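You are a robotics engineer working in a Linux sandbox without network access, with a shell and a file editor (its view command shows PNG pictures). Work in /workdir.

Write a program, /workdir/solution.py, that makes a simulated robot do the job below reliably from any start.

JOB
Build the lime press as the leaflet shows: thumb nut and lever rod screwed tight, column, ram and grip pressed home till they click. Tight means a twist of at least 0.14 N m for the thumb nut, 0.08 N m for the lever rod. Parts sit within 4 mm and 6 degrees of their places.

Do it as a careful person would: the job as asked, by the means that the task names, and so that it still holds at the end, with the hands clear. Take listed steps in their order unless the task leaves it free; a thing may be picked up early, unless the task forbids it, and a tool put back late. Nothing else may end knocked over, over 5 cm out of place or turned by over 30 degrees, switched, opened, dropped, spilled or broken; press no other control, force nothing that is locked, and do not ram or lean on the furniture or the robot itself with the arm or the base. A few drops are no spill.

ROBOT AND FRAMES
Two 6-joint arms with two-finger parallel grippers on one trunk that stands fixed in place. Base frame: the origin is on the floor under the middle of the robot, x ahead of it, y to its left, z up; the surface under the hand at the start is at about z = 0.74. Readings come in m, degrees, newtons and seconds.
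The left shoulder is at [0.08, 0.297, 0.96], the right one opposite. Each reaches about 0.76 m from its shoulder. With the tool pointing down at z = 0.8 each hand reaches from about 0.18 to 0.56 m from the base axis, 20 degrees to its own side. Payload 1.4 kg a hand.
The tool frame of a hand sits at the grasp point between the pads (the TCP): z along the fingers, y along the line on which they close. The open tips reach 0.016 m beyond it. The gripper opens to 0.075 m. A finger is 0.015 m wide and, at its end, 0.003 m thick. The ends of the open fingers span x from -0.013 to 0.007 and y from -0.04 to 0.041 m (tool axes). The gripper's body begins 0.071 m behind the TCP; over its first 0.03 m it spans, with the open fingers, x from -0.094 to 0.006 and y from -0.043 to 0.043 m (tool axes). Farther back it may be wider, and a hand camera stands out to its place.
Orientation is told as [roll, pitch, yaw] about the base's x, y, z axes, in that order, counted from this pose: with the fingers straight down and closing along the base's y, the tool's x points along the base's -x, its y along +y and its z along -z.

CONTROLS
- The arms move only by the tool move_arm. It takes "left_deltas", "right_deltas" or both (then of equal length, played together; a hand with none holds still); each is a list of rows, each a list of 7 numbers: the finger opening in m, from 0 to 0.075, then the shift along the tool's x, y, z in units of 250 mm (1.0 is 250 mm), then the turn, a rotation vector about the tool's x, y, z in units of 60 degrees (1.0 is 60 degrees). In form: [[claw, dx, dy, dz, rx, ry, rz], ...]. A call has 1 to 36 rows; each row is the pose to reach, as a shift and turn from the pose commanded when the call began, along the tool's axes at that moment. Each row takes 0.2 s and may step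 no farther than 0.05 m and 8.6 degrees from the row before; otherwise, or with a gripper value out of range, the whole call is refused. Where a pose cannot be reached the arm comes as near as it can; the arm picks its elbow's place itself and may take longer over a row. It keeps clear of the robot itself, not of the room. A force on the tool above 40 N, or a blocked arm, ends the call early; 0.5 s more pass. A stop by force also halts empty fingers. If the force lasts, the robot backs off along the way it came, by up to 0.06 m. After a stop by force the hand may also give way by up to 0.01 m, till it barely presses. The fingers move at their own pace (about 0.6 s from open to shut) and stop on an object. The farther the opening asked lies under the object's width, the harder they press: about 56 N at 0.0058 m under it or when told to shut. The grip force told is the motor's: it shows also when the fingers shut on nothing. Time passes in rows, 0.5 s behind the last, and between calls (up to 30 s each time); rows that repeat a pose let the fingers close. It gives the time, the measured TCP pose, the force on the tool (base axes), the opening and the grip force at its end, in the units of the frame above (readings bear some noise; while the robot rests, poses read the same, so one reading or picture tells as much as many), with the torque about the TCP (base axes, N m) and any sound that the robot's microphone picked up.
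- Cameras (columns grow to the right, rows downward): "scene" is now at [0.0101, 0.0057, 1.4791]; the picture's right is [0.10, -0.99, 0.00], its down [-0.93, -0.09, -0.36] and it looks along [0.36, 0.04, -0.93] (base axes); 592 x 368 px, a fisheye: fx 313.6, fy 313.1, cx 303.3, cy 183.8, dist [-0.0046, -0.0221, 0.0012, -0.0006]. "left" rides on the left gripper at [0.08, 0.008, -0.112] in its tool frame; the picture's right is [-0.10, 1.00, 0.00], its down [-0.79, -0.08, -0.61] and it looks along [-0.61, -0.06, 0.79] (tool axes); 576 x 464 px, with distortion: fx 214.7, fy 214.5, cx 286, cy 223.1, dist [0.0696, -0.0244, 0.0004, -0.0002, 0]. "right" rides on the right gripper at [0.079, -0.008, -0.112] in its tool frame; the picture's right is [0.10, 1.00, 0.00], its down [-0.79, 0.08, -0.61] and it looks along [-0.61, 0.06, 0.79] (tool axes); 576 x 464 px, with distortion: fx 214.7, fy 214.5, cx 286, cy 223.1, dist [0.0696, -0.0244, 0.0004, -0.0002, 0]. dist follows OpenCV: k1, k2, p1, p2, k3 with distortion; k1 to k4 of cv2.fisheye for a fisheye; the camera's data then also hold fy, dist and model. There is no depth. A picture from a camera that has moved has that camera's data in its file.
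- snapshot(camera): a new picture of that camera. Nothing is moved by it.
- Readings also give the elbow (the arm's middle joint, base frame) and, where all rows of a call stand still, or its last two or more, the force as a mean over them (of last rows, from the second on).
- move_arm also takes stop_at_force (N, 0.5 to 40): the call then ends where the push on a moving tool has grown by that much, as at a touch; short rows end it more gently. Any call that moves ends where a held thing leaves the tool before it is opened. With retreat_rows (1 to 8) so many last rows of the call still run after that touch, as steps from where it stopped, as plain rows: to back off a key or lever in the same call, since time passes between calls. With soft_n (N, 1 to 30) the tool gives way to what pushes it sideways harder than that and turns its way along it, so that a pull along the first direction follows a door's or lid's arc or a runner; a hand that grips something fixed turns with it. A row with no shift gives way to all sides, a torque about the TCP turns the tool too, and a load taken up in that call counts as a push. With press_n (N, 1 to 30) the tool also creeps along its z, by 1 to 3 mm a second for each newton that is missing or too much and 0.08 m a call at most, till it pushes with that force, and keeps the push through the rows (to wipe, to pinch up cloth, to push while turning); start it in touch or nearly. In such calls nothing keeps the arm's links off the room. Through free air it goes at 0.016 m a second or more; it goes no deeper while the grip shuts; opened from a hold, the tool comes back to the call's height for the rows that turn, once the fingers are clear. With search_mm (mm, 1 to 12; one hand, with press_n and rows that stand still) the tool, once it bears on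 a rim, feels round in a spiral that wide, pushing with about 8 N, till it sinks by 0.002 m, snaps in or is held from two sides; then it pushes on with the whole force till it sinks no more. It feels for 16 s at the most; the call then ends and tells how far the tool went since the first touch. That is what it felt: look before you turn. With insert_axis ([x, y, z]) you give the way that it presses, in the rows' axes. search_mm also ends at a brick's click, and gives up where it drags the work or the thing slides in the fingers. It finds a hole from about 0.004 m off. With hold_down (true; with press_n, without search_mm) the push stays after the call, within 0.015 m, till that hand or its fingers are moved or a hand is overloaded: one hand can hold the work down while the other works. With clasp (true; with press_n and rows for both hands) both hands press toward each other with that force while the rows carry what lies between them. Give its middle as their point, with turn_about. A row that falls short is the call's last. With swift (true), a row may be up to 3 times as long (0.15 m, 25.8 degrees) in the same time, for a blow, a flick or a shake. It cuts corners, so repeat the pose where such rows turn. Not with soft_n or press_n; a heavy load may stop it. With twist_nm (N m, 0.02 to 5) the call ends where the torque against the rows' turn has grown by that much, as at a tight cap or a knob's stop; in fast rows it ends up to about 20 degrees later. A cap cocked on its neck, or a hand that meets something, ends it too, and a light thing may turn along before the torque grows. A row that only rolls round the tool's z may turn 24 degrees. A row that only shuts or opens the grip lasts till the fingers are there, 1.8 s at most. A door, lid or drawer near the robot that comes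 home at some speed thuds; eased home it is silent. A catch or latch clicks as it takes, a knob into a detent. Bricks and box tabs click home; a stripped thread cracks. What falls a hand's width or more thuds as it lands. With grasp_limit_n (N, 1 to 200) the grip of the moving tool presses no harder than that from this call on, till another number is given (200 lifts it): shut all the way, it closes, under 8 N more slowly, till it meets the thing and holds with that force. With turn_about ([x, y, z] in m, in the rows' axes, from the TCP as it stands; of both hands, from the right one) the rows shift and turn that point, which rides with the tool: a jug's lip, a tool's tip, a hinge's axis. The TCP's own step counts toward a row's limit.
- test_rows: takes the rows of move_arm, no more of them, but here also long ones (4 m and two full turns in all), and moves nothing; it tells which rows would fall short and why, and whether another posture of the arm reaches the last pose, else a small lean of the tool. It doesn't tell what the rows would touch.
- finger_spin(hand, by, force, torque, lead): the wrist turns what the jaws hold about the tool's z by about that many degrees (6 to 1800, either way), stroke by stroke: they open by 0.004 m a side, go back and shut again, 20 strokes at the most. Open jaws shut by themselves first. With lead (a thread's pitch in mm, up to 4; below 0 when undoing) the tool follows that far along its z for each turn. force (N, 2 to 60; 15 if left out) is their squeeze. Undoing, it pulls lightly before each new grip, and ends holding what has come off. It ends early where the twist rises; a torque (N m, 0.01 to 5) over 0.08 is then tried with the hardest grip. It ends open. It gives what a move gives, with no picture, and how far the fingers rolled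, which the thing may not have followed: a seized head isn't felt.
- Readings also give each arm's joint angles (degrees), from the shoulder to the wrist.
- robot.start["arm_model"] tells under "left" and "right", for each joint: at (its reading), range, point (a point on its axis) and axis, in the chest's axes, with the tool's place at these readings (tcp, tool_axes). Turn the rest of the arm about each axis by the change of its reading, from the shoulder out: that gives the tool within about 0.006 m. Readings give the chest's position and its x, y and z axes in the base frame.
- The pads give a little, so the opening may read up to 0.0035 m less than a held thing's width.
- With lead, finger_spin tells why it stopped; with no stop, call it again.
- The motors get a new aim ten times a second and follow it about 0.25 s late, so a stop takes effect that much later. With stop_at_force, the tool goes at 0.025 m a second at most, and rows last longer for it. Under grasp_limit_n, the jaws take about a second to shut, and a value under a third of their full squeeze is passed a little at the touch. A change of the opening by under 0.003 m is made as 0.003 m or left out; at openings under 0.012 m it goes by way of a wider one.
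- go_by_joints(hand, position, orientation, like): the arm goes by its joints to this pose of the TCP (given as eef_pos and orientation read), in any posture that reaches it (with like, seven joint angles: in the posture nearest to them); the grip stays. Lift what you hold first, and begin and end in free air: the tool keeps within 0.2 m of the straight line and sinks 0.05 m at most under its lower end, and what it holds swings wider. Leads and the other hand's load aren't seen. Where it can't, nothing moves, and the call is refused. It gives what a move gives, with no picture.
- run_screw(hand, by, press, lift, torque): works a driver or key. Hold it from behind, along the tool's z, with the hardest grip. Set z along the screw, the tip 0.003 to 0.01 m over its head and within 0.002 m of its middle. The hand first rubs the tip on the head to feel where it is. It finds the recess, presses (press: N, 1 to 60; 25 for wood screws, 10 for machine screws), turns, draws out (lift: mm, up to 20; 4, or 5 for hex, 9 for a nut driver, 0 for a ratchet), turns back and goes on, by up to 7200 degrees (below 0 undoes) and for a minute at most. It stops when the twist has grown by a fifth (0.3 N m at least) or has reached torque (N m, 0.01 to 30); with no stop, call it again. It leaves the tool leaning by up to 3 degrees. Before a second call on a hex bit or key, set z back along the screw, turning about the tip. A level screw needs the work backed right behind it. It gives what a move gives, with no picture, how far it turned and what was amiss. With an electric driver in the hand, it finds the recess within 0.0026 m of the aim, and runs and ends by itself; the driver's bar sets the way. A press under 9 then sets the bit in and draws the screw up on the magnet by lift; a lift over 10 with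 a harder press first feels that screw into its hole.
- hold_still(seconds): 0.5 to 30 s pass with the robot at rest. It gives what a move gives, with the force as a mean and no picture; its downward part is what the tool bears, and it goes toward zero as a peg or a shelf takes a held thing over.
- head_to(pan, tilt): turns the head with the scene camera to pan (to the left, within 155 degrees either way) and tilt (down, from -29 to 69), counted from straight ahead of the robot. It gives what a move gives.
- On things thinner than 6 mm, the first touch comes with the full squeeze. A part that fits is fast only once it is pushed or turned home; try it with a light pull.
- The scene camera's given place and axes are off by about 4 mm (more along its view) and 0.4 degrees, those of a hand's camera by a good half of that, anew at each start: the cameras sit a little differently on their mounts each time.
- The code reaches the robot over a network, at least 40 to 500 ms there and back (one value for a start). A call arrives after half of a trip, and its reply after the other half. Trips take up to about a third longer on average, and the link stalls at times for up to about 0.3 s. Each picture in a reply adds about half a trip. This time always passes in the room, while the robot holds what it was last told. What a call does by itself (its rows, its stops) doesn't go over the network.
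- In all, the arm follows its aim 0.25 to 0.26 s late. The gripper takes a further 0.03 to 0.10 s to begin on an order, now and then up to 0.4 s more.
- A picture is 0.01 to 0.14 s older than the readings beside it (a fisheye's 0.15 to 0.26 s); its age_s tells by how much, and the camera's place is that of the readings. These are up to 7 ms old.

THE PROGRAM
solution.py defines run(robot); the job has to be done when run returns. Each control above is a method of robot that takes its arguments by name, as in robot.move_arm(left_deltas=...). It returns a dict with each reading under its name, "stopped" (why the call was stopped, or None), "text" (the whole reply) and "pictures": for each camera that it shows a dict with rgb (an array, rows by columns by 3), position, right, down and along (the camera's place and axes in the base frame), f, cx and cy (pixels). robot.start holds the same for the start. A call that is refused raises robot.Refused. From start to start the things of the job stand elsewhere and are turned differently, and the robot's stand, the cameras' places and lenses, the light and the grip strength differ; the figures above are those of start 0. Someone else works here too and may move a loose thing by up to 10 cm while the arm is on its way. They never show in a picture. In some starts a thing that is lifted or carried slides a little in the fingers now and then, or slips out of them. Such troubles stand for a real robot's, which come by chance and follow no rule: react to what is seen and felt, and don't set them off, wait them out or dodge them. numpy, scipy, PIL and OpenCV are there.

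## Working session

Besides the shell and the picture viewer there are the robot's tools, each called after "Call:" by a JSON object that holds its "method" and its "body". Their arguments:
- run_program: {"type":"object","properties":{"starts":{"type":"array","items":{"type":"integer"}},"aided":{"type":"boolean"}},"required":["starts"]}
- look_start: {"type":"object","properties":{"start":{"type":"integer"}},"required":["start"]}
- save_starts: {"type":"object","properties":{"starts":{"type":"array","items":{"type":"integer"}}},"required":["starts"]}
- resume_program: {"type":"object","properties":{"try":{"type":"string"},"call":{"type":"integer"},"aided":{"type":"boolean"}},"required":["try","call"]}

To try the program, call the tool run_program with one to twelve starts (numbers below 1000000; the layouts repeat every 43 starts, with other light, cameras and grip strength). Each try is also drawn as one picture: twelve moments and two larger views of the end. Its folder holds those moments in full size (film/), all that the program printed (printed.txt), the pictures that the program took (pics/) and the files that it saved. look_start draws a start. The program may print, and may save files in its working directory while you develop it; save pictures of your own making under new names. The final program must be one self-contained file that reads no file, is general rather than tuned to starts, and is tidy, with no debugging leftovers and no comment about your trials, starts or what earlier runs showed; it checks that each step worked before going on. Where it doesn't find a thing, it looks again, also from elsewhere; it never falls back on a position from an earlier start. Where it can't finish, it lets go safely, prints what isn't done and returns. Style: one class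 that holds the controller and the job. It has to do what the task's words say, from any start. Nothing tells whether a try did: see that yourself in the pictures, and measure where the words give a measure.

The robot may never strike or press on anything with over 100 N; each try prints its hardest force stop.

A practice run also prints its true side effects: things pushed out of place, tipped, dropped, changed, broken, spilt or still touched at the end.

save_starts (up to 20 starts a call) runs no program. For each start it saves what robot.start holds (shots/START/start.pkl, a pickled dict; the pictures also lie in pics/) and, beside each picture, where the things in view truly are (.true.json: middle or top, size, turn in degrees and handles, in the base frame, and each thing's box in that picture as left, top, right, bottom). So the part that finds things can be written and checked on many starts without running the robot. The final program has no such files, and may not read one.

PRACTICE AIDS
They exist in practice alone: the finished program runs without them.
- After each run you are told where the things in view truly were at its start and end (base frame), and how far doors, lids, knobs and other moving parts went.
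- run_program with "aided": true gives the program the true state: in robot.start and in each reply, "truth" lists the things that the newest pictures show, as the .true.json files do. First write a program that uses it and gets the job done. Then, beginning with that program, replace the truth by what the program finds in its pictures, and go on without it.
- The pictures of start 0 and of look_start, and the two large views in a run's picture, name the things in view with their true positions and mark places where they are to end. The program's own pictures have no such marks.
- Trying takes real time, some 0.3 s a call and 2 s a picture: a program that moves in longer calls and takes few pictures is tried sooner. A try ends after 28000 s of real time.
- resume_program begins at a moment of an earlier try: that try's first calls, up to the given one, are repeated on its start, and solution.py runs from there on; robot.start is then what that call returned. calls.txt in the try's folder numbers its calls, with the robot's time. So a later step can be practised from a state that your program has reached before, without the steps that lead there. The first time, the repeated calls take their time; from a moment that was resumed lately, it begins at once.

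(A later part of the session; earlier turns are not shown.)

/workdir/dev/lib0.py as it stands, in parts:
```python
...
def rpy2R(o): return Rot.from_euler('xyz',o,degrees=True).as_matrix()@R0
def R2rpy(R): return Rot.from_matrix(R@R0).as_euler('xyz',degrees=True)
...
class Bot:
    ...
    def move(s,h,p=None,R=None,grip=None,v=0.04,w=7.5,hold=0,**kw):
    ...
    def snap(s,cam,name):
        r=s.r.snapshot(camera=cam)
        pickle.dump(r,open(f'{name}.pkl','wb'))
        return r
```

```bash
cd /workdir; ls -R runs/002_start0 | head -80; cat runs/002_start0/calls.txt | head; head -c 5000 runs/002_start0/printed.txt
```

```text
runs/002_start0:
calls.txt
film
film.png
l0.pkl
l1.pkl
l10.pkl
l11.pkl
l12.pkl
l2.pkl
l3.pkl
l4.pkl
l5.pkl
l6.pkl
l7.pkl
l8.pkl
l9.pkl
pics
printed.txt
solution.py

runs/002_start0/film:
00_0s.png
01_5s.png
02_5s.png
03_12s.png
04_12s.png
05_18s.png
06_18s.png
07_25s.png
08_25s.png
09_32s.png
10_32s.png
11_33s.png

runs/002_start0/pics:
000_left.json
000_left.png
000_right.json
000_right.png
000_scene.json
000_scene.png
002_left.json
002_left.png
004_left.json
004_left.png
007_left.json
007_left.png
009_left.json
009_left.png
012_left.json
012_left.png
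014_left.json
014_left.png
016_left.json
016_left.png
019_left.json
019_left.png
021_left.json
021_left.png
023_left.json
023_left.png
026_left.json
026_left.png
028_left.json
028_left.png
030_left.json
030_left.png
1 2.1 s move_arm
2 2.5 s snapshot
3 5.0 s move_arm
4 5.3 s snapshot
5 7.2 s move_arm
6 7.5 s snapshot
7 9.3 s move_arm
8 9.7 s snapshot
9 11.6 s move_arm
10 11.9 s snapshot
dict_keys(['stopped', 'text', 'time_s', 'left_eef_pos', 'left_orientation', 'left_contact_force', 'left_moment', 'left_gripper_width', 'left_gripper_force', 'left_joint angles', 'left_elbow', 'right_eef_pos', 'right_orientation', 'right_contact_force', 'right_moment', 'right_gripper_width', 'right_gripper_force', 'right_joint angles', 'right_elbow', 'chest position', 'chest axes', 'head pan, tilt', 'truth', 'pictures', 'arm_model'])
[{'name': 'juice cup', 'centre': [0.267, 0.058, 0.767], 'size': [0.054, 0.054, 0.054], 'yaw': -174.0, 'tilt': 0, 'foot_top_z': [0.74, 0.794]}, {'name': 'ring arm', 'centre': [0.465, 0.171, 0.757], 'size': [0.066, 0.124, 0.034], 'yaw': 47.0, 'tilt': 0, 'foot_top_z': [0.74, 0.774]}, {'name': 'funnel', 'centre': [0.46, -0.33, 0.784], 'size': [0.058, 0.058, 0.04], 'yaw': -94.0, 'tilt': 0, 'foot_top_z': [0.764, 0.804]}, {'name': 'strainer cone', 'centre': [0.299, 0.305, 0.752], 'size': [0.058, 0.058, 0.025], 'yaw': 76.0, 'tilt': 0, 'foot_top_z': [0.74, 0.765]}, {'name': 'pressing dome', 'centre': [0.222, -0.294, 0.76], 'size': [0.046, 0.046, 0.04], 'yaw': 103.0, 'tilt': 0, 'foot_top_z': [0.74, 0.78]}, {'name': 'spacer sleeve', 'centre': [0.22, 0.182, 0.759], 'size': [0.026, 0.026, 0.038], 'yaw': 22.0, 'tilt': 0, 'foot_top_z': [0.74, 0.778]}, {'name': 'gear head', 'centre': [0.452, 0.318, 0.756], 'size': [0.054, 0.104, 0.032], 'yaw': -138.0, 'tilt': 0, 'foot_top_z':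 [0.74, 0.772]}, {'name': 'square column', 'centre': [0.464, -0.264, 0.853], 'size': [0.026, 0.026, 0.198], 'yaw': -94.0, 'tilt': 0, 'foot_top_z': [0.754, 0.952]}, {'name': 'thumb nut', 'centre': [0.434, -0.185, 0.749], 'size': [0.028, 0.028, 0.018], 'yaw': -33.0, 'tilt': 0, 'foot_top_z': [0.74, 0.757]}, {'name': 'ram', 'centre': [0.456, -0.384, 0.797], 'size': [0.018, 0.018, 0.086], 'yaw': -94.0, 'tilt': 0, 'foot_top_z': [0.754, 0.84]}, {'name': 'lever rod', 'centre': [0.453, -0.424, 0.803], 'size': [0.016, 0.016, 0.098], 'yaw': -94.0, 'tilt': 0, 'foot_top_z': [0.754, 0.852]}, {'name': 'lever grip', 'centre': [0.305, -0.304, 0.752], 'size': [0.025, 0.025, 0.054], 'yaw': -88.0, 'tilt': 88, 'foot_top_z': [0.738, 0.765]}, {'name': 'parts holder', 'centre': [0.459, -0.336, 0.767], 'size': [0.216, 0.072, 0.054], 'yaw': -94.0, 'tilt': 0, 'foot_top_z': [0.74, 0.794]}, {'name': 'crank', 'centre': [0.449, 0.518, 0.762], 'size': [0.075, 0.02, 0.044], 'yaw': -82.0, 'tilt': 0, 'foot_top_z': [0.74, 0.784]}, {'name': 'leaflet', 'centre': [0.681, 0.079, 0.873], 'size': [0.42, 0.193, 0.265], 'yaw': -86.0, 'tilt': 0, 'foot_top_z': [0.74, 1.005]}, {'name': 'steel comb', 'centre': [0.549, 0.503, 0.781], 'size': [0.083, 0.014, 0.054], 'yaw': -90.0, 'tilt': 0, 'foot_top_z': [0.754, 0.808]}]
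['Refused', 'start']
move left [0.4  0.22 1.  ] [  0. -50.   0.] err [0.3 0.5 0.4] [-0.2  0.7 -0. ] F [3.3, -0.4, 2.3] None
time_s: 2.1
left_eef_pos: [0.4003, 0.2205, 1.0004]
left_orientation: [-0.3, -49.3, 0.2]
left_contact_force: [3.3, -0.4, 2.3]
left_moment: [-0.02, 0.12, -0.03]
left_gripper_width: 0.075
left_gripper_force: 0.2
left_joint angles: [18.0, -15.5, 0.0, 124.4, 23.2, 103.4, 12.1]
left_elbow: [0.012, 0.3161, 1.214]
right_eef_pos: [0.2812, -0.4371, 0.9616]
right_orientation: [-0.5, 0.6, -0.1]
right_contact_force: [1.3, 0.4, -0.5]
right_moment: [0.0, 0.02, -0.01]
right_gripper_width: 0.075
right_gripper_force: 0.0
right_joint angles: [-27.0, 6.1, 0.0, 102.4, 71.7, 90.7, -26.9]
right_elbow: [0.1029, -0.3221, 1.2221]
left joints allow a turn about the tool's z of: [130.0, -110.0]
chest position: [0.0, 0.0, 0.9601]
chest axes: [[1.0, 0.0, 0.0], [0.0, 1.0, 0.0], [0.0, 0.0, 1.0]]
head pan, tilt: [5.8, 68.8]
dict_keys(['stopped', 'text', 'time_s', 'left_eef_pos', 'left_orientation', 'left_contact_force', 'left_moment', 'left_gripper_width', 'left_gripper_force', 'left_joint angles', 'left_elbow', 'right_eef_pos', 'right_orientation', 'right_contact_force', 'right_moment', 'right_gripper_width', 'right_gripper_force', 'right_joint angles', 'right_elbow', "left joints allow a turn about the tool's z of", 'chest position', 'chest axes', 'head pan, tilt', 'truth', 'pictures']) dict_keys([])
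taken
dict_keys(['stopped', 'text', 'taken', 'truth', 'pictures'])
move left [0.6101 0.22   0.97  ] [  0. -62.   0.] err [-5.3 -0.4  1.2] [0.2 0.5 0.2] F [-5.4, 0.7, 0.3] None
move left [0.6164 0.13   0.97  ] [  0. -62.   0.] err [0.2 0.9 5.4] [-0.1 -0.6 -0.4] F [-3.8, 2.0, 0.2] None
move left [0.6227 0.04   0.97  ] [  0. -62.   0.] err [-1.3  0.8  5.5] [-0.4 -0.5 -0.5] F [-4.5, 3.1, -1.2] None
move left [ 0.629 -0.05   0.97 ] [  0. -62.   0.] err [-0.8  0.3 13.4] [-0.8 -0.9 -0.4] F [-4.0, 2.9, -0.5] None
move left [ 0.594 -0.05   0.89 ] [  0. -62.   0.] err [ 4.1  2.6 -9. ] [ 0.5  0.8 -0.3] F [6.3, -5.1, -0.2] None
move left [0.5877 0.04   0.89  ] [  0. -62.   0.] err [-0.5  0.8 -7.4] [0.4 0.6 0.4] F [5.5, -5.1, 0.0] None
move left [0.5814 0.13   0.89  ] [  0. -62.   0.] err [-0.5  1.  -5.7] [0.3 0.7 0.4] F [3.6, -1.9, -0.3] None
move left [0.5751 0.22   0.89  ] [  0. 
```

View /workdir/runs/002_start0/film.png

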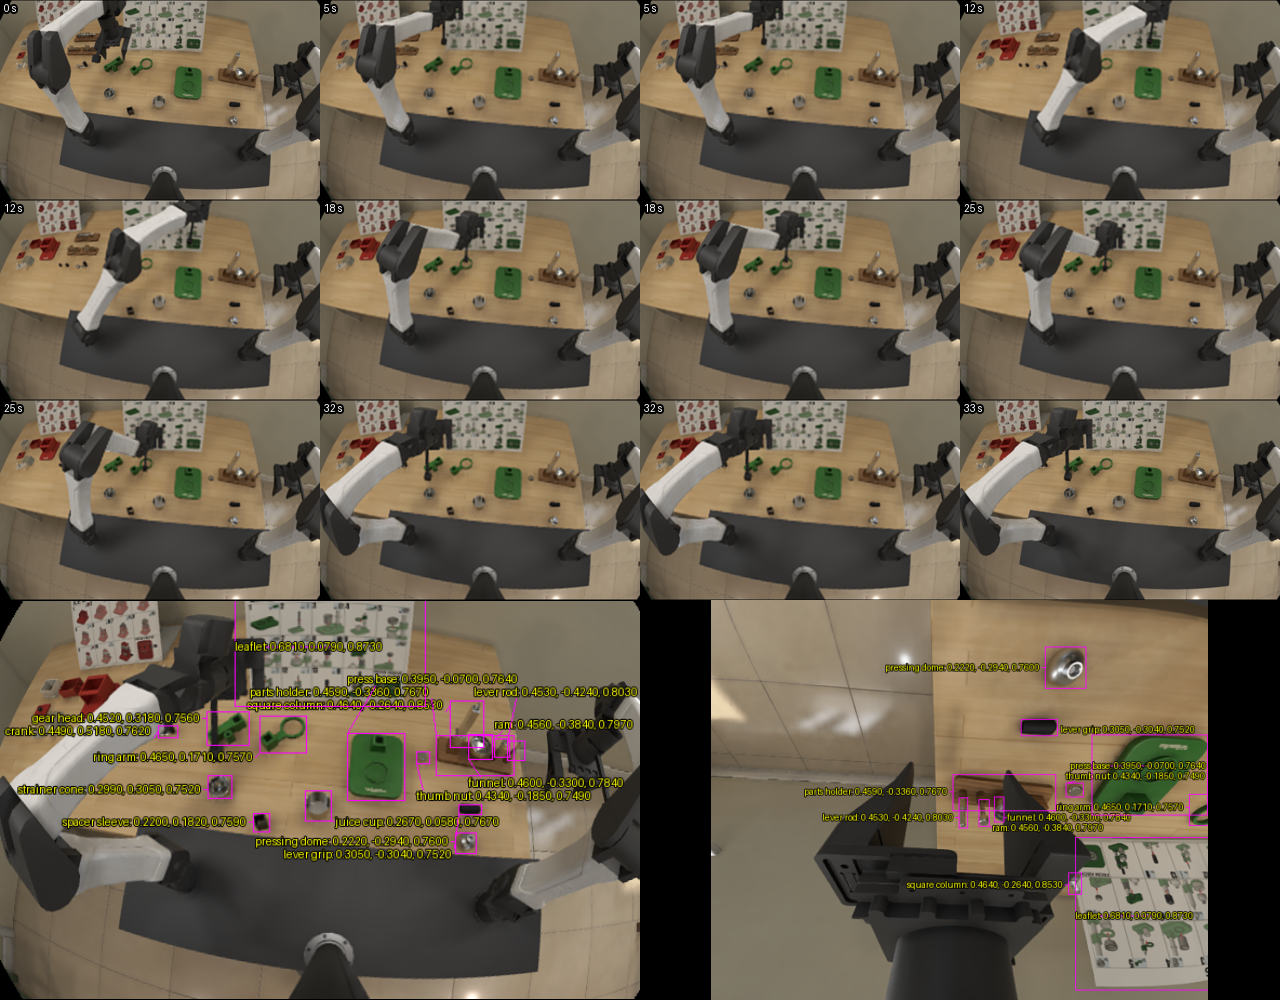

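```bash
cd /workdir; python3 -c "
import pickle,cv2,numpy as np
ims=[pickle.load(open(f'runs/002_start0/l{i}.pkl','rb'))['pictures']['left']['rgb'][::-1,::-1,::-1] for i in range(13)]
m=np.vstack([np.hstack([ims[i],ims[i+1]]) for i in (0,2)])
cv2.imwrite('tmp/a.png',m)
"
```

```text
(no output)
```

View /workdir/tmp/a.png

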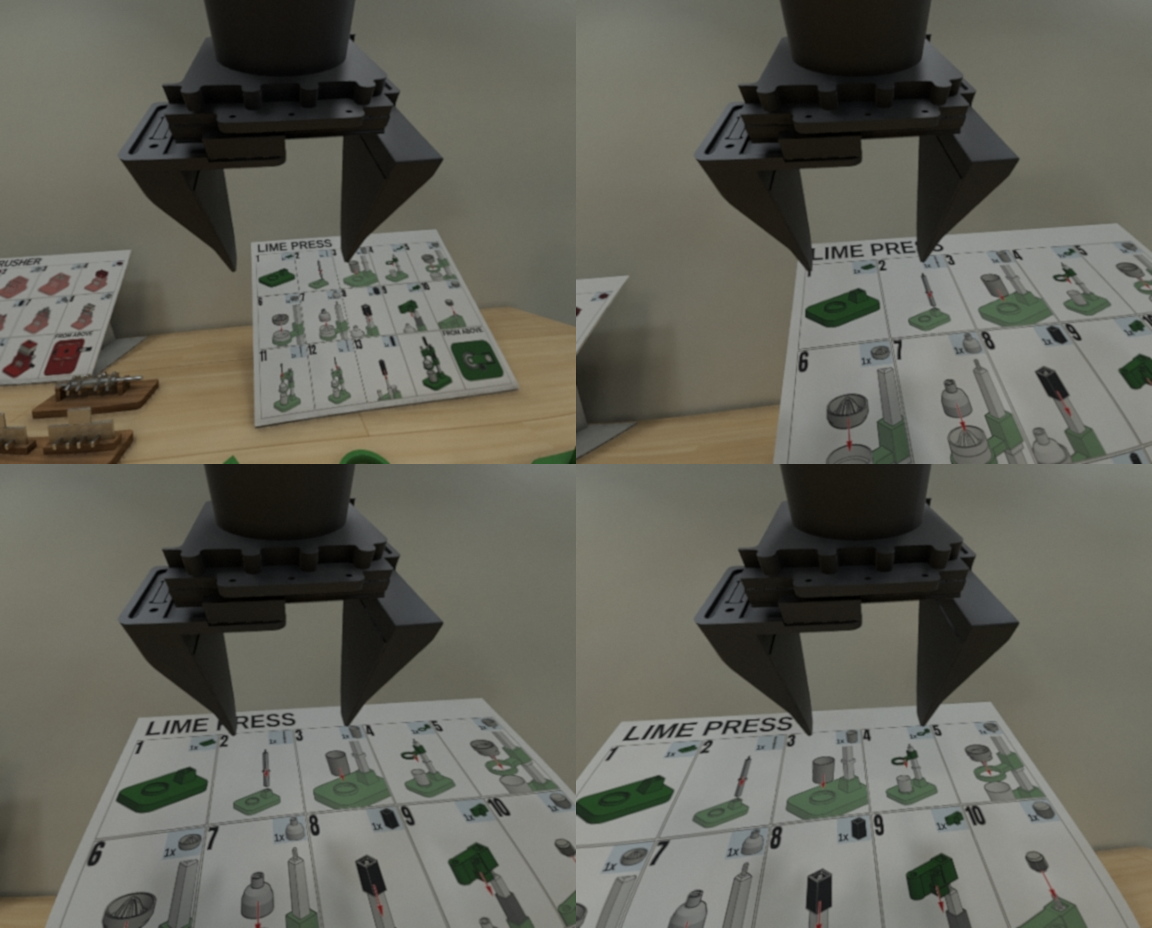

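```bash
cd /workdir; cat > dev/viz.py <<'EOF'
import numpy as np, cv2, pickle
np.set_printoptions(precision=4,suppress=True,linewidth=200)
def K(p): return np.array([[p['f'],0,p['cx']],[0,p['fy'],p['cy']],[0,0,1.]])
def camR(p): return np.array([p['right'],p['down'],p['along']],float).T
def proj(p,X):
    X=np.asarray(X,float); sh=X.shape[:-1]
    c=(X.reshape(-1,3)-np.array(p['position']))@camR(p)
    x,y=c[:,0]/c[:,2],c[:,1]/c[:,2]; r2=x*x+y*y; d=p['dist']
    if p['model']=='fisheye':
        r=np.sqrt(r2)+1e-12; t=np.arctan(r); s=t*(1+d[0]*t**2+d[1]*t**4+d[2]*t**6+d[3]*t**8)/r
        u,v=x*s,y*s
    else:
        r2=np.minimum(r2,3.2)
        s=1+d[0]*r2+d[1]*r2**2+d[4]*r2**3
        u=x*s+2*d[2]*x*y+d[3]*(r2+2*x*x); v=y*s+d[2]*(r2+2*y*y)+2*d[3]*x*y
    uv=np.stack([u*p['f']+p['cx'],v*p['fy']+p['cy']],-1); uv[c[:,2]<0.005]=-1000
    return uv.reshape(*sh,2)
def plane(p,o,u,v,w,h,res):
    a,b=np.meshgrid((np.arange(int(w/res))+.5)*res-w/2,(np.arange(int(h/res))+.5)*res-h/2)
    X=np.array(o)+a[...,None]*np.array(u)+b[...,None]*np.array(v)
    m=proj(p,X).astype(np.float32)
    return cv2.remap(np.ascontiguousarray(p['rgb'][...,::-1]),m[...,0],m[...,1],cv2.INTER_CUBIC)
def load(f,cam=None):
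    r=pickle.load(open(f,'rb')); P=r['pictures']
    return P[cam] if cam else list(P.values())[0]
def tile(ims,n):
    h=max(i.shape[0] for i in ims); w=max(i.shape[1] for i in ims)
    ims=[np.pad(i,((0,h-i.shape[0]),(0,w-i.shape[1]),(0,0))) for i in ims]
    while len(ims)%n: ims.append(ims[0]*0)
    return np.vstack([np.hstack(ims[i:i+n]) for i in range(0,len(ims),n)])
EOF
python3 -c "
import sys; sys.path.insert(0,'dev')
from viz import *
ya=np.radians(4); fw=np.array([np.cos(ya),np.sin(ya),0]); u=np.array([np.sin(ya),-np.cos(ya),0])
t=np.radians(28); v=-(fw*np.sin(t)+np.array([0,0,np.cos(t)]))
ims=[]
for i in (2,3,6,7,10,11):
    p=load(f'runs/002_start0/l{i}.pkl')
    ims.append(plane(p,[0.66,0.079,0.873],u,v,0.48,0.34,0.0007))
cv2.imwrite('tmp/a.png',np.clip(tile(ims,2)*1.6,0,255))
"
```

```text
[ WARN:0@0.286] global loadsave.cpp:1063 imwrite_ Unsupported depth image for selected encoder is fallbacked to CV_8U.
```

View /workdir/tmp/a.png

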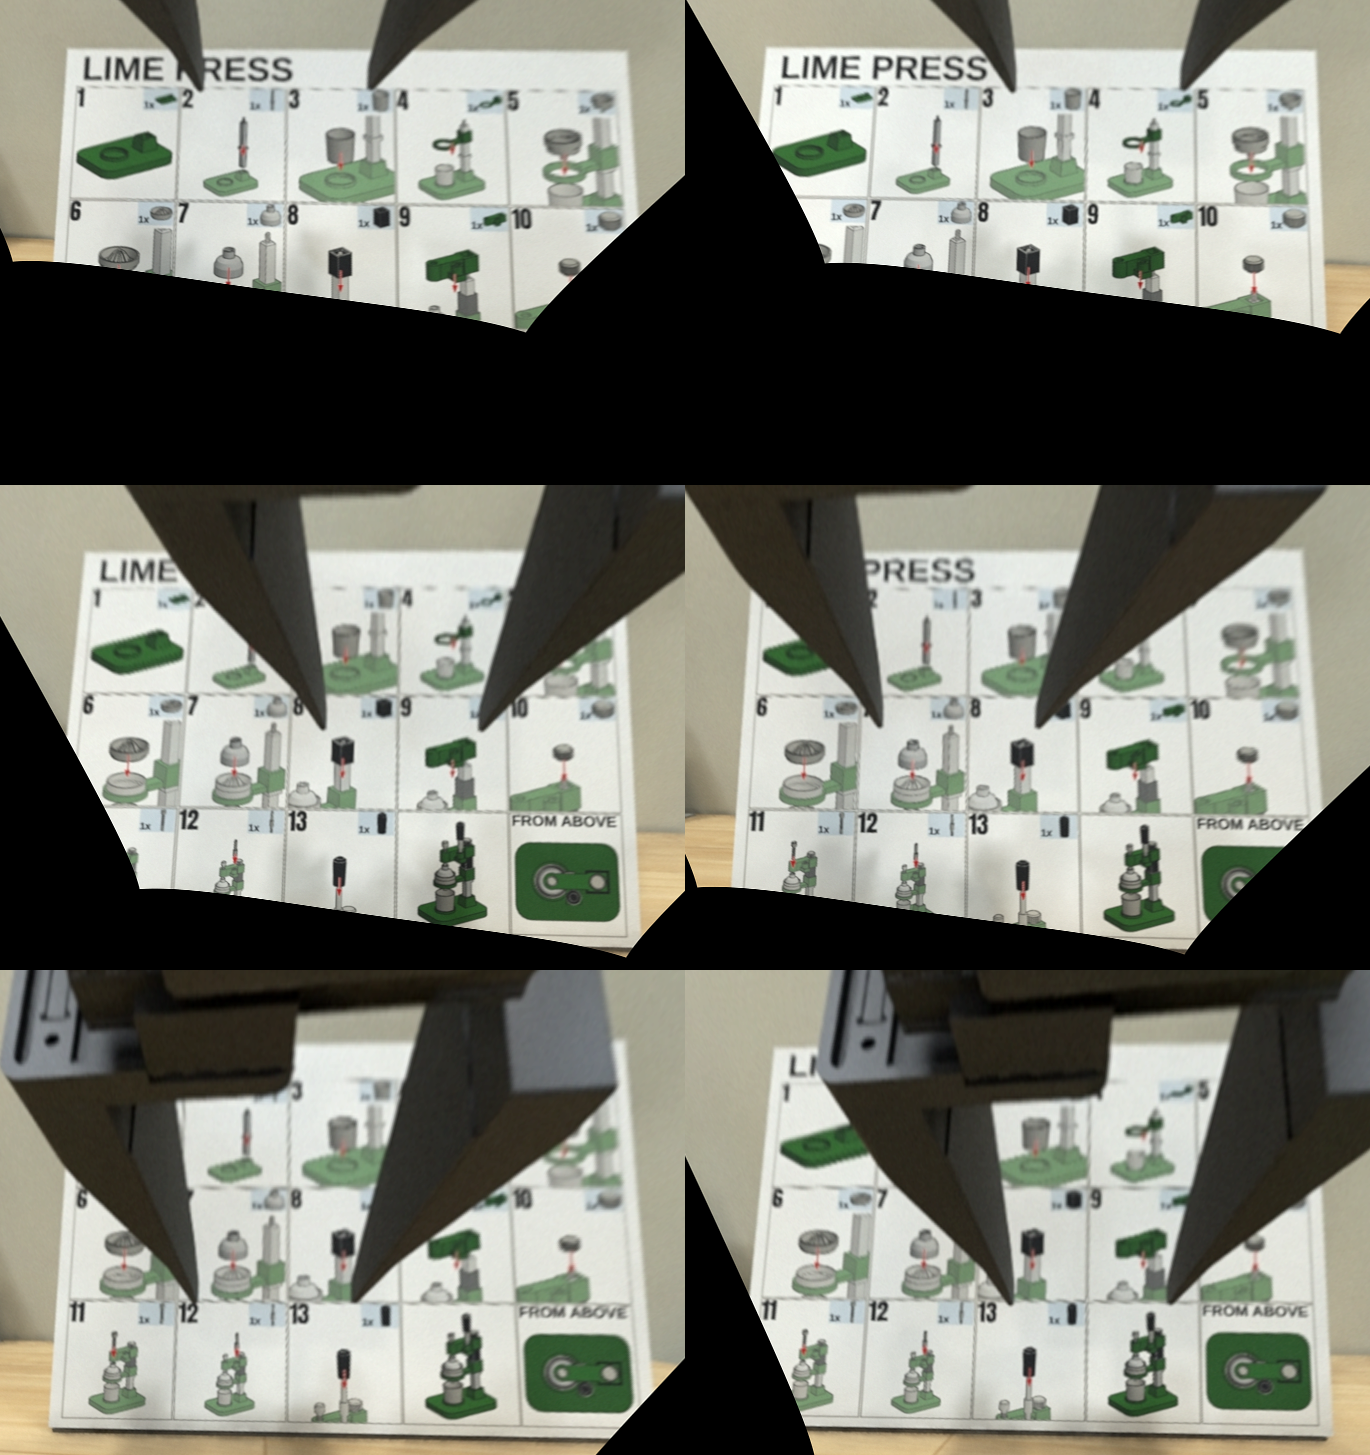

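```bash
cd /workdir
cat > dev/kin.py <<'EOF'
import numpy as np
from scipy.spatial.transform import Rotation as Rot
IDX=[0,1,3,4,5,6]
def rodr(a,t):
    Kx=np.array([[0,-a[2],a[1]],[a[2],0,-a[0]],[-a[1],a[0],0]]); return np.eye(3)+np.sin(t)*Kx+(1-np.cos(t))*Kx@Kx
class Kin:
    def __init__(s,m,chest=(0,0,0.9601)):
        s.at=np.radians(np.array(m['at'])[IDX]); s.rng=np.radians(np.array(m['range'])[IDX])
        s.pt=np.array(m['point'])[IDX]+chest; s.ax=np.array(m['axis'])[IDX]; s.ax/=np.linalg.norm(s.ax,axis=1)[:,None]
        s.p0=np.array(m['tcp'])+chest; s.R0=Rot.from_matrix(np.array(m['tool_axes']).T).as_matrix()
    def fk(s,q,full=False):
        R=np.eye(3); t=np.zeros(3); A=[];P=[]
        for i in range(6):
            A.append(R@s.ax[i]); P.append(R@s.pt[i]+t)
            Ri=rodr(s.ax[i],q[i]-s.at[i]); t=t+R@(s.pt[i]-Ri@s.pt[i]); R=R@Ri
        p=R@s.p0+t; Rt=R@s.R0
        if full:
            A=np.array(A);P=np.array(P); return p,Rt,np.vstack([np.cross(A,p-P).T,A.T]),P
        return p,Rt
    def ik(s,p,R,q=None):
        q=s.at.copy() if q is None else q.copy()
        for it in range(60):
            pc,Rc,J,_=s.fk(q,True)
            e=np.r_[p-pc,0.2*Rot.from_matrix(R@Rc.T).as_rotvec()]; J=J.copy(); J[3:]*=0.2
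            if np.linalg.norm(e)<1e-5: break
            dq=np.linalg.solve(J.T@J+1e-4*np.eye(6),J.T@e); dq*=min(1,0.4/np.abs(dq).max())
            q=np.clip(q+dq,s.rng[:,0],s.rng[:,1])
        return q,np.linalg.norm(e)
EOF
python3 -c "
import sys; sys.path.insert(0,'dev')
from kin import *; from lib0 import *
for st in (0,1,2):
  d=pickle.load(open(f'shots/{st}/start.pkl','rb'))
  for h in ('left','right'):
    k=Kin(d['arm_model'][h],np.array(d['chest position']))
    p,R,J,P=k.fk(np.zeros(6),True); print(st,h,d['chest position'],p,R2rpy(R)); 
    if st==0: print(P, J[3:].T)
d=pickle.load(open('shots/0/start.pkl','rb'))
k=Kin(d['arm_model']['left'])
p,R=k.fk(np.radians([18.0, -15.5, 124.4, 23.2, 103.4, 12.1])); print(p,R2rpy(R))
for yaw in (0,90,180):
 for pit in (0,-15,-30,-45,-60,-90):
  print('yaw',yaw,'pitch',pit,end=': ')
  for z in (0.76,0.8,0.85,0.9,0.95,1.0,1.05,1.1):
    R=rpy2R([0,pit,0])@Rot.from_euler('z',yaw if yaw<180 else 115,degrees=True).as_matrix()
    ok=[r for r in np.arange(0.1,0.8,0.01) if k.ik(np.array([0.06+r,0.3,z]),R)[1]<1e-3]
    print(f'{z}:',(f'{min(ok):.2f}-{max(ok):.2f}' if ok else '-'),end='  ')
  print()
"
```

```text
0 left [0.0, 0.0, 0.9601] [0.064  0.1337 1.5432] [ 89.9955   0.0001 179.9955]
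[[ 0.06    0.3     0.9192]
 [ 0.08    0.3     0.9601]
 [ 0.08    0.3     1.2241]
 [ 0.02    0.3     1.4691]
 [-0.0195  0.3     1.5431]
 [ 0.02    0.2647  1.5432]] [[ 0.      0.     -1.    ]
 [ 0.0001  1.      0.    ]
 [ 0.0001  1.     -0.    ]
 [ 0.0001  1.     -0.    ]
 [-1.      0.0001 -0.    ]
 [ 0.0001  1.      0.0001]]
0 right [0.0, 0.0, 0.9601] [ 0.064  -0.1337  1.5432] [-90.0042   0.002  179.9967]
[[ 0.06   -0.3     0.9192]
 [ 0.08   -0.3     0.9601]
 [ 0.08   -0.2999  1.2241]
 [ 0.02   -0.3     1.4691]
 [-0.0195 -0.3     1.5432]
 [ 0.0201 -0.2647  1.5432]] [[ 0.  0.  1.]
 [ 0.  1.  0.]
 [ 0.  1.  0.]
 [ 0.  1.  0.]
 [ 1. -0. -0.]
 [ 0.  1.  0.]]
1 left [0.0, 0.0, 0.9601] [0.0641 0.1337 1.5432] [  90.0056    0.0034 -179.9956]
1 right [0.0, 0.0, 0.9601] [ 0.064  -0.1337  1.5433] [-89.9975  -0.0031 179.9999]
2 left [0.0001, 0.0001, 0.9599] [0.0641 0.1338 1.543 ] [ 90.0043  -0.0131 179.9925]
2 right [0.0001, 0.0001, 0.9599] [ 0.064  -0.1336  1.543 ] [ -89.9958    0.002  -179.9995]
[0.4004 0.2204 1.0004] [ -0.3227 -49.2936   0.2165]
yaw 0 pitch 0: 0.76: 0.10-0.49  0.8: 0.10-0.48  0.85: 0.10-0.47  0.9: 0.10-0.45  0.95: 0.10-0.41  1.0: 0.10-0.35  1.05: -  1.1: -  
yaw 0 pitch -15: 0.76: 0.12-0.55  0.8: 0.10-0.55  0.85: 0.10-0.54  0.9: 0.10-0.52  0.95: 0.10-0.50  1.0: 0.10-0.46  1.05: 0.12-0.41  1.1: -  
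yaw 0 pitch -30: 0.76: 0.19-0.61  0.8: 0.15-0.61  0.85: 0.10-0.60  0.9: 0.10-0.59  0.95: 0.10-0.57  1.0: 0.10-0.54  1.05: 0.10-0.50  1.1: 0.12-0.46  
yaw 0 pitch -45: 0.76: 0.25-0.67  0.8: 0.24-0.67  0.85: 0.14-0.66  0.9: 0.11-0.65  0.95: 0.10-0.64  1.0: 0.10-0.61  1.05: 0.10-0.58  1.1: 0.10-0.54  
yaw 0 pitch -60: 0.76: 0.32-0.72  0.8: 0.30-0.72  0.85: 0.28-0.72  0.9: 0.18-0.71  0.95: 0.16-0.70  1.0: 0.11-0.68  1.05: 0.10-0.66  1.1: 0.10-0.62  
yaw 0 pitch -90: 0.76: 0.58-0.75  0.8: 0.56-0.76  0.85: 0.53-0.77  0.9: 0.47-0.77  0.95: 0.34-0.77  1.0: 0.24-0.77  1.05: 0.22-0.76  1.1: 0.18-0.74  
yaw 90 pitch 0: 0.76: 0.10-0.53  0.8: 0.10-0.52  0.85: 0.10-0.51  0.9: 0.10-0.49  0.95: 0.10-0.45  1.0: 0.13-0.39  1.05: -  1.1: -  
yaw 90 pitch -15: 0.76: 0.16-0.59  0.8: 0.11-0.59  0.85: 0.10-0.58  0.9: 0.10-0.56  0.95: 0.10-0.54  1.0: 0.10-0.51  1.05: 0.15-0.46  1.1: 0.26-0.35  
yaw 90 pitch -30: 0.76: 0.22-0.65  0.8: 0.20-0.65  0.85: 0.10-0.64  0.9: 0.10-0.63  0.95: 0.10-0.61  1.0: 0.11-0.59  1.05: 0.12-0.56  1.1: 0.15-0.51  
yaw 90 pitch -45: 0.76: 0.27-0.70  0.8: 0.27-0.70  0.85: 0.10-0.70  0.9: 0.10-0.69  0.95: 0.12-0.68  1.0: 0.13-0.66  1.05: 0.14-0.63  1.1: 0.15-0.60  
yaw 90 pitch -60: 0.76: 0.10-0.73  0.8: 0.10-0.74  0.85: 0.10-0.74  0.9: 0.10-0.74  0.95: 0.14-0.73  1.0: 0.15-0.71  1.05: 0.15-0.69  1.1: 0.16-0.67  
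yaw 90 pitch -90: 0.76: 0.10-0.73  0.8: 0.10-0.75  0.85: 0.10-0.76  0.9: 0.10-0.77  0.95: 0.10-0.77  1.0: 0.33-0.77  1.05: 0.22-0.76  1.1: 0.18-0.75  
yaw 180 pitch 0: 0.76: 0.11-0.55  0.8: 0.10-0.54  0.85: 0.10-0.53  0.9: 0.10-0.51  0.95: 0.10-0.47  1.0: 0.15-0.41  1.05: -  1.1: -  
yaw 180 pitch -15: 0.76: 0.18-0.61  0.8: 0.14-0.61  0.85: 0.10-0.60  0.9: 0.10-0.58  0.95: 0.10-0.56  1.0: 0.11-0.53  1.05: 0.16-0.49  1.1: 0.26-0.39  
yaw 180 pitch -30: 0.76: 0.24-0.67  0.8: 0.23-0.67  0.85: 0.10-0.66  0.9: 0.10-0.65  0.95: 0.11-0.63  1.0: 0.12-0.61  1.05: 0.14-0.58  1.1: 0.16-0.54  
yaw 180 pitch -45: 0.76: 0.27-0.71  0.8: 0.29-0.71  0.85: 0.10-0.71  0.9: 0.10-0.71  0.95: 0.13-0.69  1.0: 0.14-0.68  1.05: 0.15-0.65  1.1: 0.16-0.62  
yaw 180 pitch -60: 0.76: 0.10-0.74  0.8: 0.10-0.75  0.85: 0.10-0.75  0.9: 0.10-0.75  0.95: 0.15-0.74  1.0: 0.16-0.73  1.05: 0.16-0.71  1.1: 0.17-0.69  
yaw 180 pitch -90: 0.76: 0.10-0.72  0.8: 0.10-0.74  0.85: 0.10-0.76  0.9: 0.10-0.77  0.95: 0.10-0.77  1.0: 0.34-0.77  1.05: 0.30-0.77  1.1: 0.21-0.76  
```

```bash
cd /workdir; cat > dev/e2.py <<'EOF'
CAM={'left':np.array([0.08,0.008,-0.112]),'right':np.array([0.079,-0.008,-0.112])}
def view(b,h,P,az,pit,D,name,ang=15):
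    R=rpy2R([0,pit,az]); a=np.radians(ang)
    d=np.array([-np.sin(a),0,np.cos(a)])
    p=np.array(P)-R@(CAM[h]+D*d)
    cam=p+R@CAM[h]
    print(name,'tcp',p,'cam',cam)
    b.move(h,p,R,hold=1); b.snap(h,name)
def run(robot):
    b=Bot(robot)
    T={t['name']:t['centre'] for t in robot.start['truth']}
    T['press base']=[0.395,-0.07,0.764]
    for n,az,D in (('gear head',0,0.12),('ring arm',-15,0.13),('strainer cone',0,0.10),('spacer sleeve',-40,0.10),('juice cup',-50,0.12)):
        k=n.split()[0]
        view(b,'left',T[n],az,0,0.185,k+'0')
        view(b,'left',T[n],az-25,-25,D+0.03,k+'1',ang=8)
        if n in('gear head','ring arm'):
            view(b,'left',T[n],az+35,-30,D+0.02,k+'2',ang=8)
            view(b,'left',T[n],az-60,-30,D+0.02,k+'3',ang=8)
        b.move('left',b.cmd['left'][0]+[0,0,0.06])
    b.move('left',[0.3,0.2,0.95],rpy2R([0,-20,0]))
    view(b,'left',[0.40,-0.07,0.77],-47,-35,0.17,'base3',ang=8)
    b.move('left',[0.3,0.3,0.95],rpy2R([0,-20,0]))
    for n,az,D in (('pressing dome',20,0.10),('lever grip',0,0.10)):
        k=n.split()[1]
        view(b,'right',T[n],az,0,0.185,k+'0')
        view(b,'right',T[n],az+50,-25,D+0.03,k+'1',ang=8)
        b.move('right',b.cmd['right'][0]+[0,0,0.06])
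    b.move('right',[0.3,-0.15,0.92],rpy2R([0,-10,30]))
    view(b,'right',T['press base'],20,0,0.22,'base0')
    view(b,'right',[0.44,-0.07,0.77],20,-5,0.18,'base1')
    view(b,'right',[0.40,-0.07,0.77],30,-35,0.16,'base2',ang=8)
    view(b,'right',T['thumb nut'],20,-25,0.13,'nut1',ang=8)
    b.move('right',[0.33,-0.3,0.92],rpy2R([0,-40,0]))
    view(b,'right',[0.456,-0.39,0.81],0,-45,0.16,'hold1',ang=8)
    view(b,'right',[0.46,-0.32,0.80],0,-40,0.17,'hold2',ang=8)
    b.move('right',[0.36,-0.28,0.92],rpy2R([0,-60,0]))
    view(b,'right',[0.464,-0.264,0.86],0,-60,0.18,'hold3',ang=20)
    b.move('right',[0.36,-0.28,1.02],rpy2R([0,-45,0]))
    view(b,'right',[0.464,-0.264,0.94],0,-45,0.11,'hold4',ang=5)
    b.move('right',[0.40,-0.35,1.0],rpy2R([0,-20,0]))
    view(b,'right',[0.456,-0.37,0.81],0,-10,0.21,'hold5',ang=8)
    b.move('right',[0.3,-0.4,1.0],rpy2R([0,-20,0]))
    robot.head_to(pan=0,tilt=55); b.snap('scene','scene')
EOF
cat dev/lib0.py dev/e2.py > solution.py
```

```text
(no output)
```

Call:
{"method": "run_program", "body": {"starts": [0], "aided": true}}

```text
start 0: the program ran to its end; ended at 108 s after 73 calls; force stops 0; side effects: none; picture: runs/003_start0/film.png
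truly, at the start (base frame, m): juice cup middle [0.267, 0.058, 0.767], turned -174.0 degrees; ring arm middle [0.465, 0.171, 0.757], turned 47.0 degrees; funnel middle [0.46, -0.33, 0.784], turned -94.0 degrees; strainer cone middle [0.299, 0.305, 0.752], turned 76.0 degrees; pressing dome middle [0.222, -0.294, 0.76], turned 103.0 degrees; spacer sleeve middle [0.22, 0.182, 0.759], turned 22.0 degrees; gear head middle [0.452, 0.318, 0.756], turned -138.0 degrees; square column middle [0.464, -0.264, 0.853], turned -94.0 degrees; thumb nut middle [0.434, -0.185, 0.749], turned -33.0 degrees; ram middle [0.456, -0.384, 0.797], turned -94.0 degrees; lever rod middle [0.453, -0.424, 0.803], turned -94.0 degrees; lever grip middle [0.305, -0.304, 0.752], turned -88.0 degrees; parts holder middle [0.459, -0.336, 0.767], turned -94.0 degrees; crank middle [0.449, 0.518, 0.762], turned -82.0 degrees; leaflet middle [0.681, 0.079, 0.873], turned -86.0 degrees; steel comb middle [0.549, 0.503, 0.781], turned -90.0 degrees
truly, at the end (base frame, m): juice cup middle [0.267, 0.058, 0.767], turned -174.0 degrees; ring arm middle [0.465, 0.171, 0.757], turned 47.0 degrees; funnel middle [0.432, -0.461, 0.784], turned -46.0 degrees; strainer cone middle [0.299, 0.305, 0.752], turned 76.0 degrees; pressing dome middle [0.222, -0.294, 0.76], turned 103.0 degrees; spacer sleeve middle [0.22, 0.182, 0.759], turned 22.0 degrees; gear head middle [0.452, 0.318, 0.756], turned -138.0 degrees; square column middle [0.384, -0.412, 0.853], turned -45.0 degrees; thumb nut middle [0.434, -0.185, 0.749], turned -33.0 degrees; ram middle [0.467, -0.497, 0.797], turned -42.0 degrees; lever rod middle [0.495, -0.525, 0.803], turned -42.0 degrees; lever grip middle [0.297, -0.307, 0.752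], turned -43.0 degrees; parts holder middle [0.434, -0.462, 0.767], turned -45.0 degrees; press base middle [0.395, -0.07, 0.764], turned -90.0 degrees
2 -12.4  -1.4] [-2.2  2.4 -4.6] F [2.3, 0.3, -0.8] None
move right [ 0.3298 -0.262   0.8529] [  0. -25.  50.] err [ -1.3 -10.4  -5.2] [-2.1  2.  -4.2] F [0.3, -0.5, -1.6] None
move right [ 0.3  -0.15  0.92] [  0. -10.  30.] err [ 9.3 -7.  -1. ] [-0.8  1.5 -3.7] F [-3.6, -2.6, -1.7] None
base0 tcp [ 0.413  -0.0549  0.8645] cam [ 0.3415 -0.0895  0.9765]
move right [ 0.413  -0.0549  0.8645] [ 0.  0. 20.] err [ 13.8 -16.6  -2.9] [-1.4  0.8 -3.8] F [-6.8, -5.4, -1.1] None
base1 tcp [ 0.4625 -0.0533  0.8345] cam [ 0.3821 -0.0911  0.9391]
move right [ 0.4625 -0.0533  0.8345] [ 0. -5. 20.] err [  8.2 -17.6  -3.4] [-1.3  2.1 -3.7] F [-8.5, -3.1, -1.0] None
base2 tcp [ 0.4132 -0.0532  0.8406] cam [ 0.3055 -0.1246  0.887 ]
move right [ 0.4132 -0.0532  0.8406] [  0. -35.  30.] err [ 16.1 -14.8 -11.5] [-1.4  2.4 -4.1] F [4.3, 0.8, -0.2] None
nut1 tcp [ 0.4765 -0.161   0.7899] cam [ 0.3675 -0.2092  0.858 ]
move right [ 0.4765 -0.161   0.7899] [  0. -25.  20.] err [  7.5 -20.6  -2.3] [-1.3  0.6 -4.1] F [-4.7, -0.8, 0.7] None
move right [ 0.33 -0.3   0.92] [  0. -40.   0.] err [2.6 1.6 0.2] [-0.4  1.5 -2.6] F [3.2, 0.8, 0.3] None
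hold1 tcp [ 0.4633 -0.382   0.883 ] cam [ 0.3282 -0.39    0.9063]
move right [ 0.4633 -0.382   0.883 ] [  0. -45.   0.] err [ -8.5 -11.8   2.8] [-1.2  1.4 -3.7] F [-2.7, 2.1, 1.3] None
hold2 tcp [ 0.4662 -0.312   0.8787] cam [ 0.3337 -0.32    0.9138]
move right [ 0.4662 -0.312   0.8787] [  0. -40.   0.] err [ -3.  -16.4   2. ] [-1.3  0.5 -3.4] F [-3.5, -0.6, -1.1] None
move right [ 0.36 -0.28  0.92] [  0. -60.   0.] err [ 4.8 -8.4  1. ] [-1.7  1.8 -3.6] F [2.8, -1.0, 1.0] None
hold3 tcp [ 0.4232 -0.256   0.9037] cam [ 0.2867 -0.264   0.8913]
move right [ 0.4232 -0.256   0.9037] [  0. -60.   0.] err [ -3.2 -14.4  -5.8] [-1.8  2.4 -3.6] F [-3.0, -1.4, 0.3] None
move right [ 0.36 -0.28  1.02] [  0. -45.   0.] err [ 4.6 -7.1 -4.8] [-1.6  1.9 -3.8] F [0.1, 1.1, -2.6] None
hold4 tcp [ 0.5148 -0.256   0.9874] cam [ 0.3797 -0.264   1.0107]
move right [ 0.5148 -0.256   0.9874] [  0. -45.   0.] err [ -1.2 -18.2  -3.1] [-1.6  1.8 -3.8] F [-3.6, -0.2, -1.3] None
move right [ 0.4  -0.35  1.  ] [  0. -20.   0.] err [-1.4 -8.1 -7. ] [-1.4  2.2 -4. ] F [2.2, 0.4, -0.8] None
hold5 tcp [ 0.4884 -0.362   0.9131] cam [ 0.3911 -0.37    1.0097]
move right [ 0.4884 -0.362   0.9131] [  0. -10.   0.] err [ -6.6 -13.5   0.6] [-1.1  0.7 -3.7] F [-5.5, 1.6, -1.7] None
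move right [ 0.3 -0.4  1. ] [  0. -20.   0.] err [ 1.7 -4.4  3.3] [-1.9  1.3 -4. ] F [3.2, -0.8, 3.1] None
```

```bash
cd /workdir; grep -v tcp runs/003_start0/printed.txt | head -36
```

```text
move left [0.4841 0.31   0.8227] [0. 0. 0.] err [-4.   0.1  5. ] [0.5 0.4 0.1] F [-5.7, -0.7, 0.1] None
move left [0.4832 0.2946 0.8141] [  0. -25. -25.] err [-1.6  1.  -2.9] [0.2 0.7 0.4] F [3.5, 0.1, 0.1] None
move left [0.4886 0.3339 0.8093] [  0. -30.  35.] err [-1.  -1.4  1.3] [-0.1 -0.3 -0.5] F [-2.9, 0.7, 0.0] None
move left [0.4646 0.2801 0.8093] [  0. -30. -60.] err [-1.1  1.   1.7] [ 0.2 -0.3  0.2] F [-2.8, -1.6, 0.4] None
move left [0.4646 0.2801 0.8693] [  0. -30. -60.] err [-4.4  0.7 -7.6] [0.1 1.  0.2] F [0.6, -0.9, -1.9] None
move left [0.494  0.155  0.8237] [  0.   0. -15.] err [-1.1  0.9  5.3] [-0.5 -0.5 -0.1] F [-8.0, 2.9, -0.8] None
move left [0.4849 0.1439 0.8235] [  0. -25. -40.] err [-0.7  3.1 -4.2] [0.8 0.8 0.8] F [3.6, -1.1, -0.4] None
move left [0.4987 0.1747 0.8182] [  0. -30.  20.] err [-0.5  0.2  2.8] [-0.5 -0.4 -0.2] F [-5.8, 2.7, 0.5] None
move left [0.4658 0.1371 0.8182] [  0. -30. -75.] err [-0.5  1.   1.6] [ 0.5 -0.7  0.3] F [-3.9, 1.2, 0.3] None
move left [0.4658 0.1371 0.8782] [  0. -30. -75.] err [-1.6  1.1 -8.6] [0.9 0.5 0.3] F [-1.3, 0.1, -2.4] None
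move left [0.3311 0.297  0.8187] [0. 0. 0.] err [ 3.6 -2.6 -0.2] [-0.4 -0.5 -0.8] F [2.0, 0.2, -0.3] None
move left [0.3401 0.277  0.7933] [  0. -25. -25.] err [-1.6  2.  -1.5] [0.4 0.8 0.4] F [1.7, -1.7, -0.6] None
move left [0.3401 0.277  0.8533] [  0. -25. -25.] err [-2.8  1.6 -6. ] [0.3 0.7 0.3] F [-0.4, -0.3, -3.4] None
move left [0.2395 0.1552 0.8257] [  0.   0. -40.] err [-0.6  0.7  1.4] [-0.5 -0.1  0.1] F [-2.4, 2.5, -0.9] None
move left [0.2335 0.1342 0.8003] [  0. -25. -65.] err [0.9 2.7 1.2] [1.7 1.2 1.8] F [2.7, -2.2, -0.4] None
move left [0.2335 0.1342 0.8603] [  0. -25. -65.] err [ 1.4  3.  -1.5] [1.5 1.  1.8] F [-0.3, -0.9, -2.9] None
move left [0.2815 0.0283 0.8337] [  0.   0. -50.] err [3.3 3.7 2.5] [0.3 0.8 1.4] F [-2.6, 4.9, -1.0] None
move left [0.2691 0.0191 0.8251] [  0. -25. -75.] err [ 4.1  2.6 -2.7] [1.8 0.8 1.9] F [2.7, -3.0, 0.6] None
move left [0.2691 0.0191 0.8851] [  0. -25. -75.] err [ 3.7  3.5 -8.4] [1.8 0.8 1.7] F [0.4, 0.5, -2.4] None
move left [0.3  0.2  0.95] [  0. -20.   0.] err [-1.7 -2.  -2.9] [1.1 1.7 0.3] F [0.7, -1.5, -2.3] None
move left [ 0.4036 -0.0856  0.8485] [  0. -35. -47.] err [ 4.  11.2 -3.5] [1.4 0.7 2.4] F [-3.3, 4.0, 0.0] None
move left [0.3  0.3  0.95] [  0. -20.   0.] err [-3.7 -2.8 -0.5] [1.3 0.9 1.6] F [-0.2, -1.3, -2.5] None
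move right [ 0.2485 -0.2758  0.8267] [ 0.  0. 20.] err [ 2.2 -0.7  2.5] [-0.  -0.5 -0.2] F [0.4, -1.0, 1.8] None
move right [ 0.2309 -0.246   0.8009] [  0. -25.  70.] err [ 2.2 -3.1  2. ] [-2.   1.7 -4. ] F [0.4, 1.8, 0.5] None
move right [ 0.2309 -0.246   0.8609] [  0. -25.  70.] err [ 2.2  0.7 -2.2] [-1.9  1.9 -3.9] F [0.5, -1.9, -3.6] None
move right [ 0.3361 -0.296   0.8187] [0. 0. 0.] err [-1.3 -6.4  1.4] [-1.1  1.1 -3.1] F [-3.0, 0.9, -0.3] None
move right [ 0.3298 -0.262   0.7929] [  0. -25.  50.] err [ -1.2 -12.4  -1.4] [-2.2  2.4 -4.6] F [2.3, 0.3, -0.8] None
move right [ 0.3298 -0.262   0.8529] [  0. -25.  50.] err [ -1.3 -10.4  -5.2] [-2.1  2.  -4.2] F [0.3, -0.5, -1.6] None
move right [ 0.3  -0.15  0.92] [  0. -10.  30.] err [ 9.3 -7.  -1. ] [-0.8  1.5 -3.7] F [-3.6, -2.6, -1.7] None
move right [ 0.413  -0.0549  0.8645] [ 0.  0. 20.] err [ 13.8 -16.6  -2.9] [-1.4  0.8 -3.8] F [-6.8, -5.4, -1.1] None
move right [ 0.4625 -0.0533  0.8345] [ 0. -5. 20.] err [  8.2 -17.6  -3.4] [-1.3  2.1 -3.7] F [-8.5, -3.1, -1.0] None
move right [ 0.4132 -0.0532  0.8406] [  0. -35.  30.] err [ 16.1 -14.8 -11.5] [-1.4  2.4 -4.1] F [4.3, 0.8, -0.2] None
move right [ 0.4765 -0.161   0.7899] [  0. -25.  20.] err [  7.5 -20.6  -2.3] [-1.3  0.6 -4.1] F [-4.7, -0.8, 0.7] None
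move right [ 0.33 -0.3   0.92] [  0. -40.   0.] err [2.6 1.6 0.2] [-0.4  1.5 -2.6] F [3.2, 0.8, 0.3] None
move right [ 0.4633 -0.382   0.883 ] [  0. -45.   0.] err [ -8.5 -11.8   2.8] [-1.2  1.4 -3.7] F [-2.7, 2.1, 1.3] None
move right [ 0.4662 -0.312   0.8787] [  0. -40.   0.] err [ -3.  -16.4   2. ] [-1.3  0.5 -3.4] F [-3.5, -0.6, -1.1] None
```

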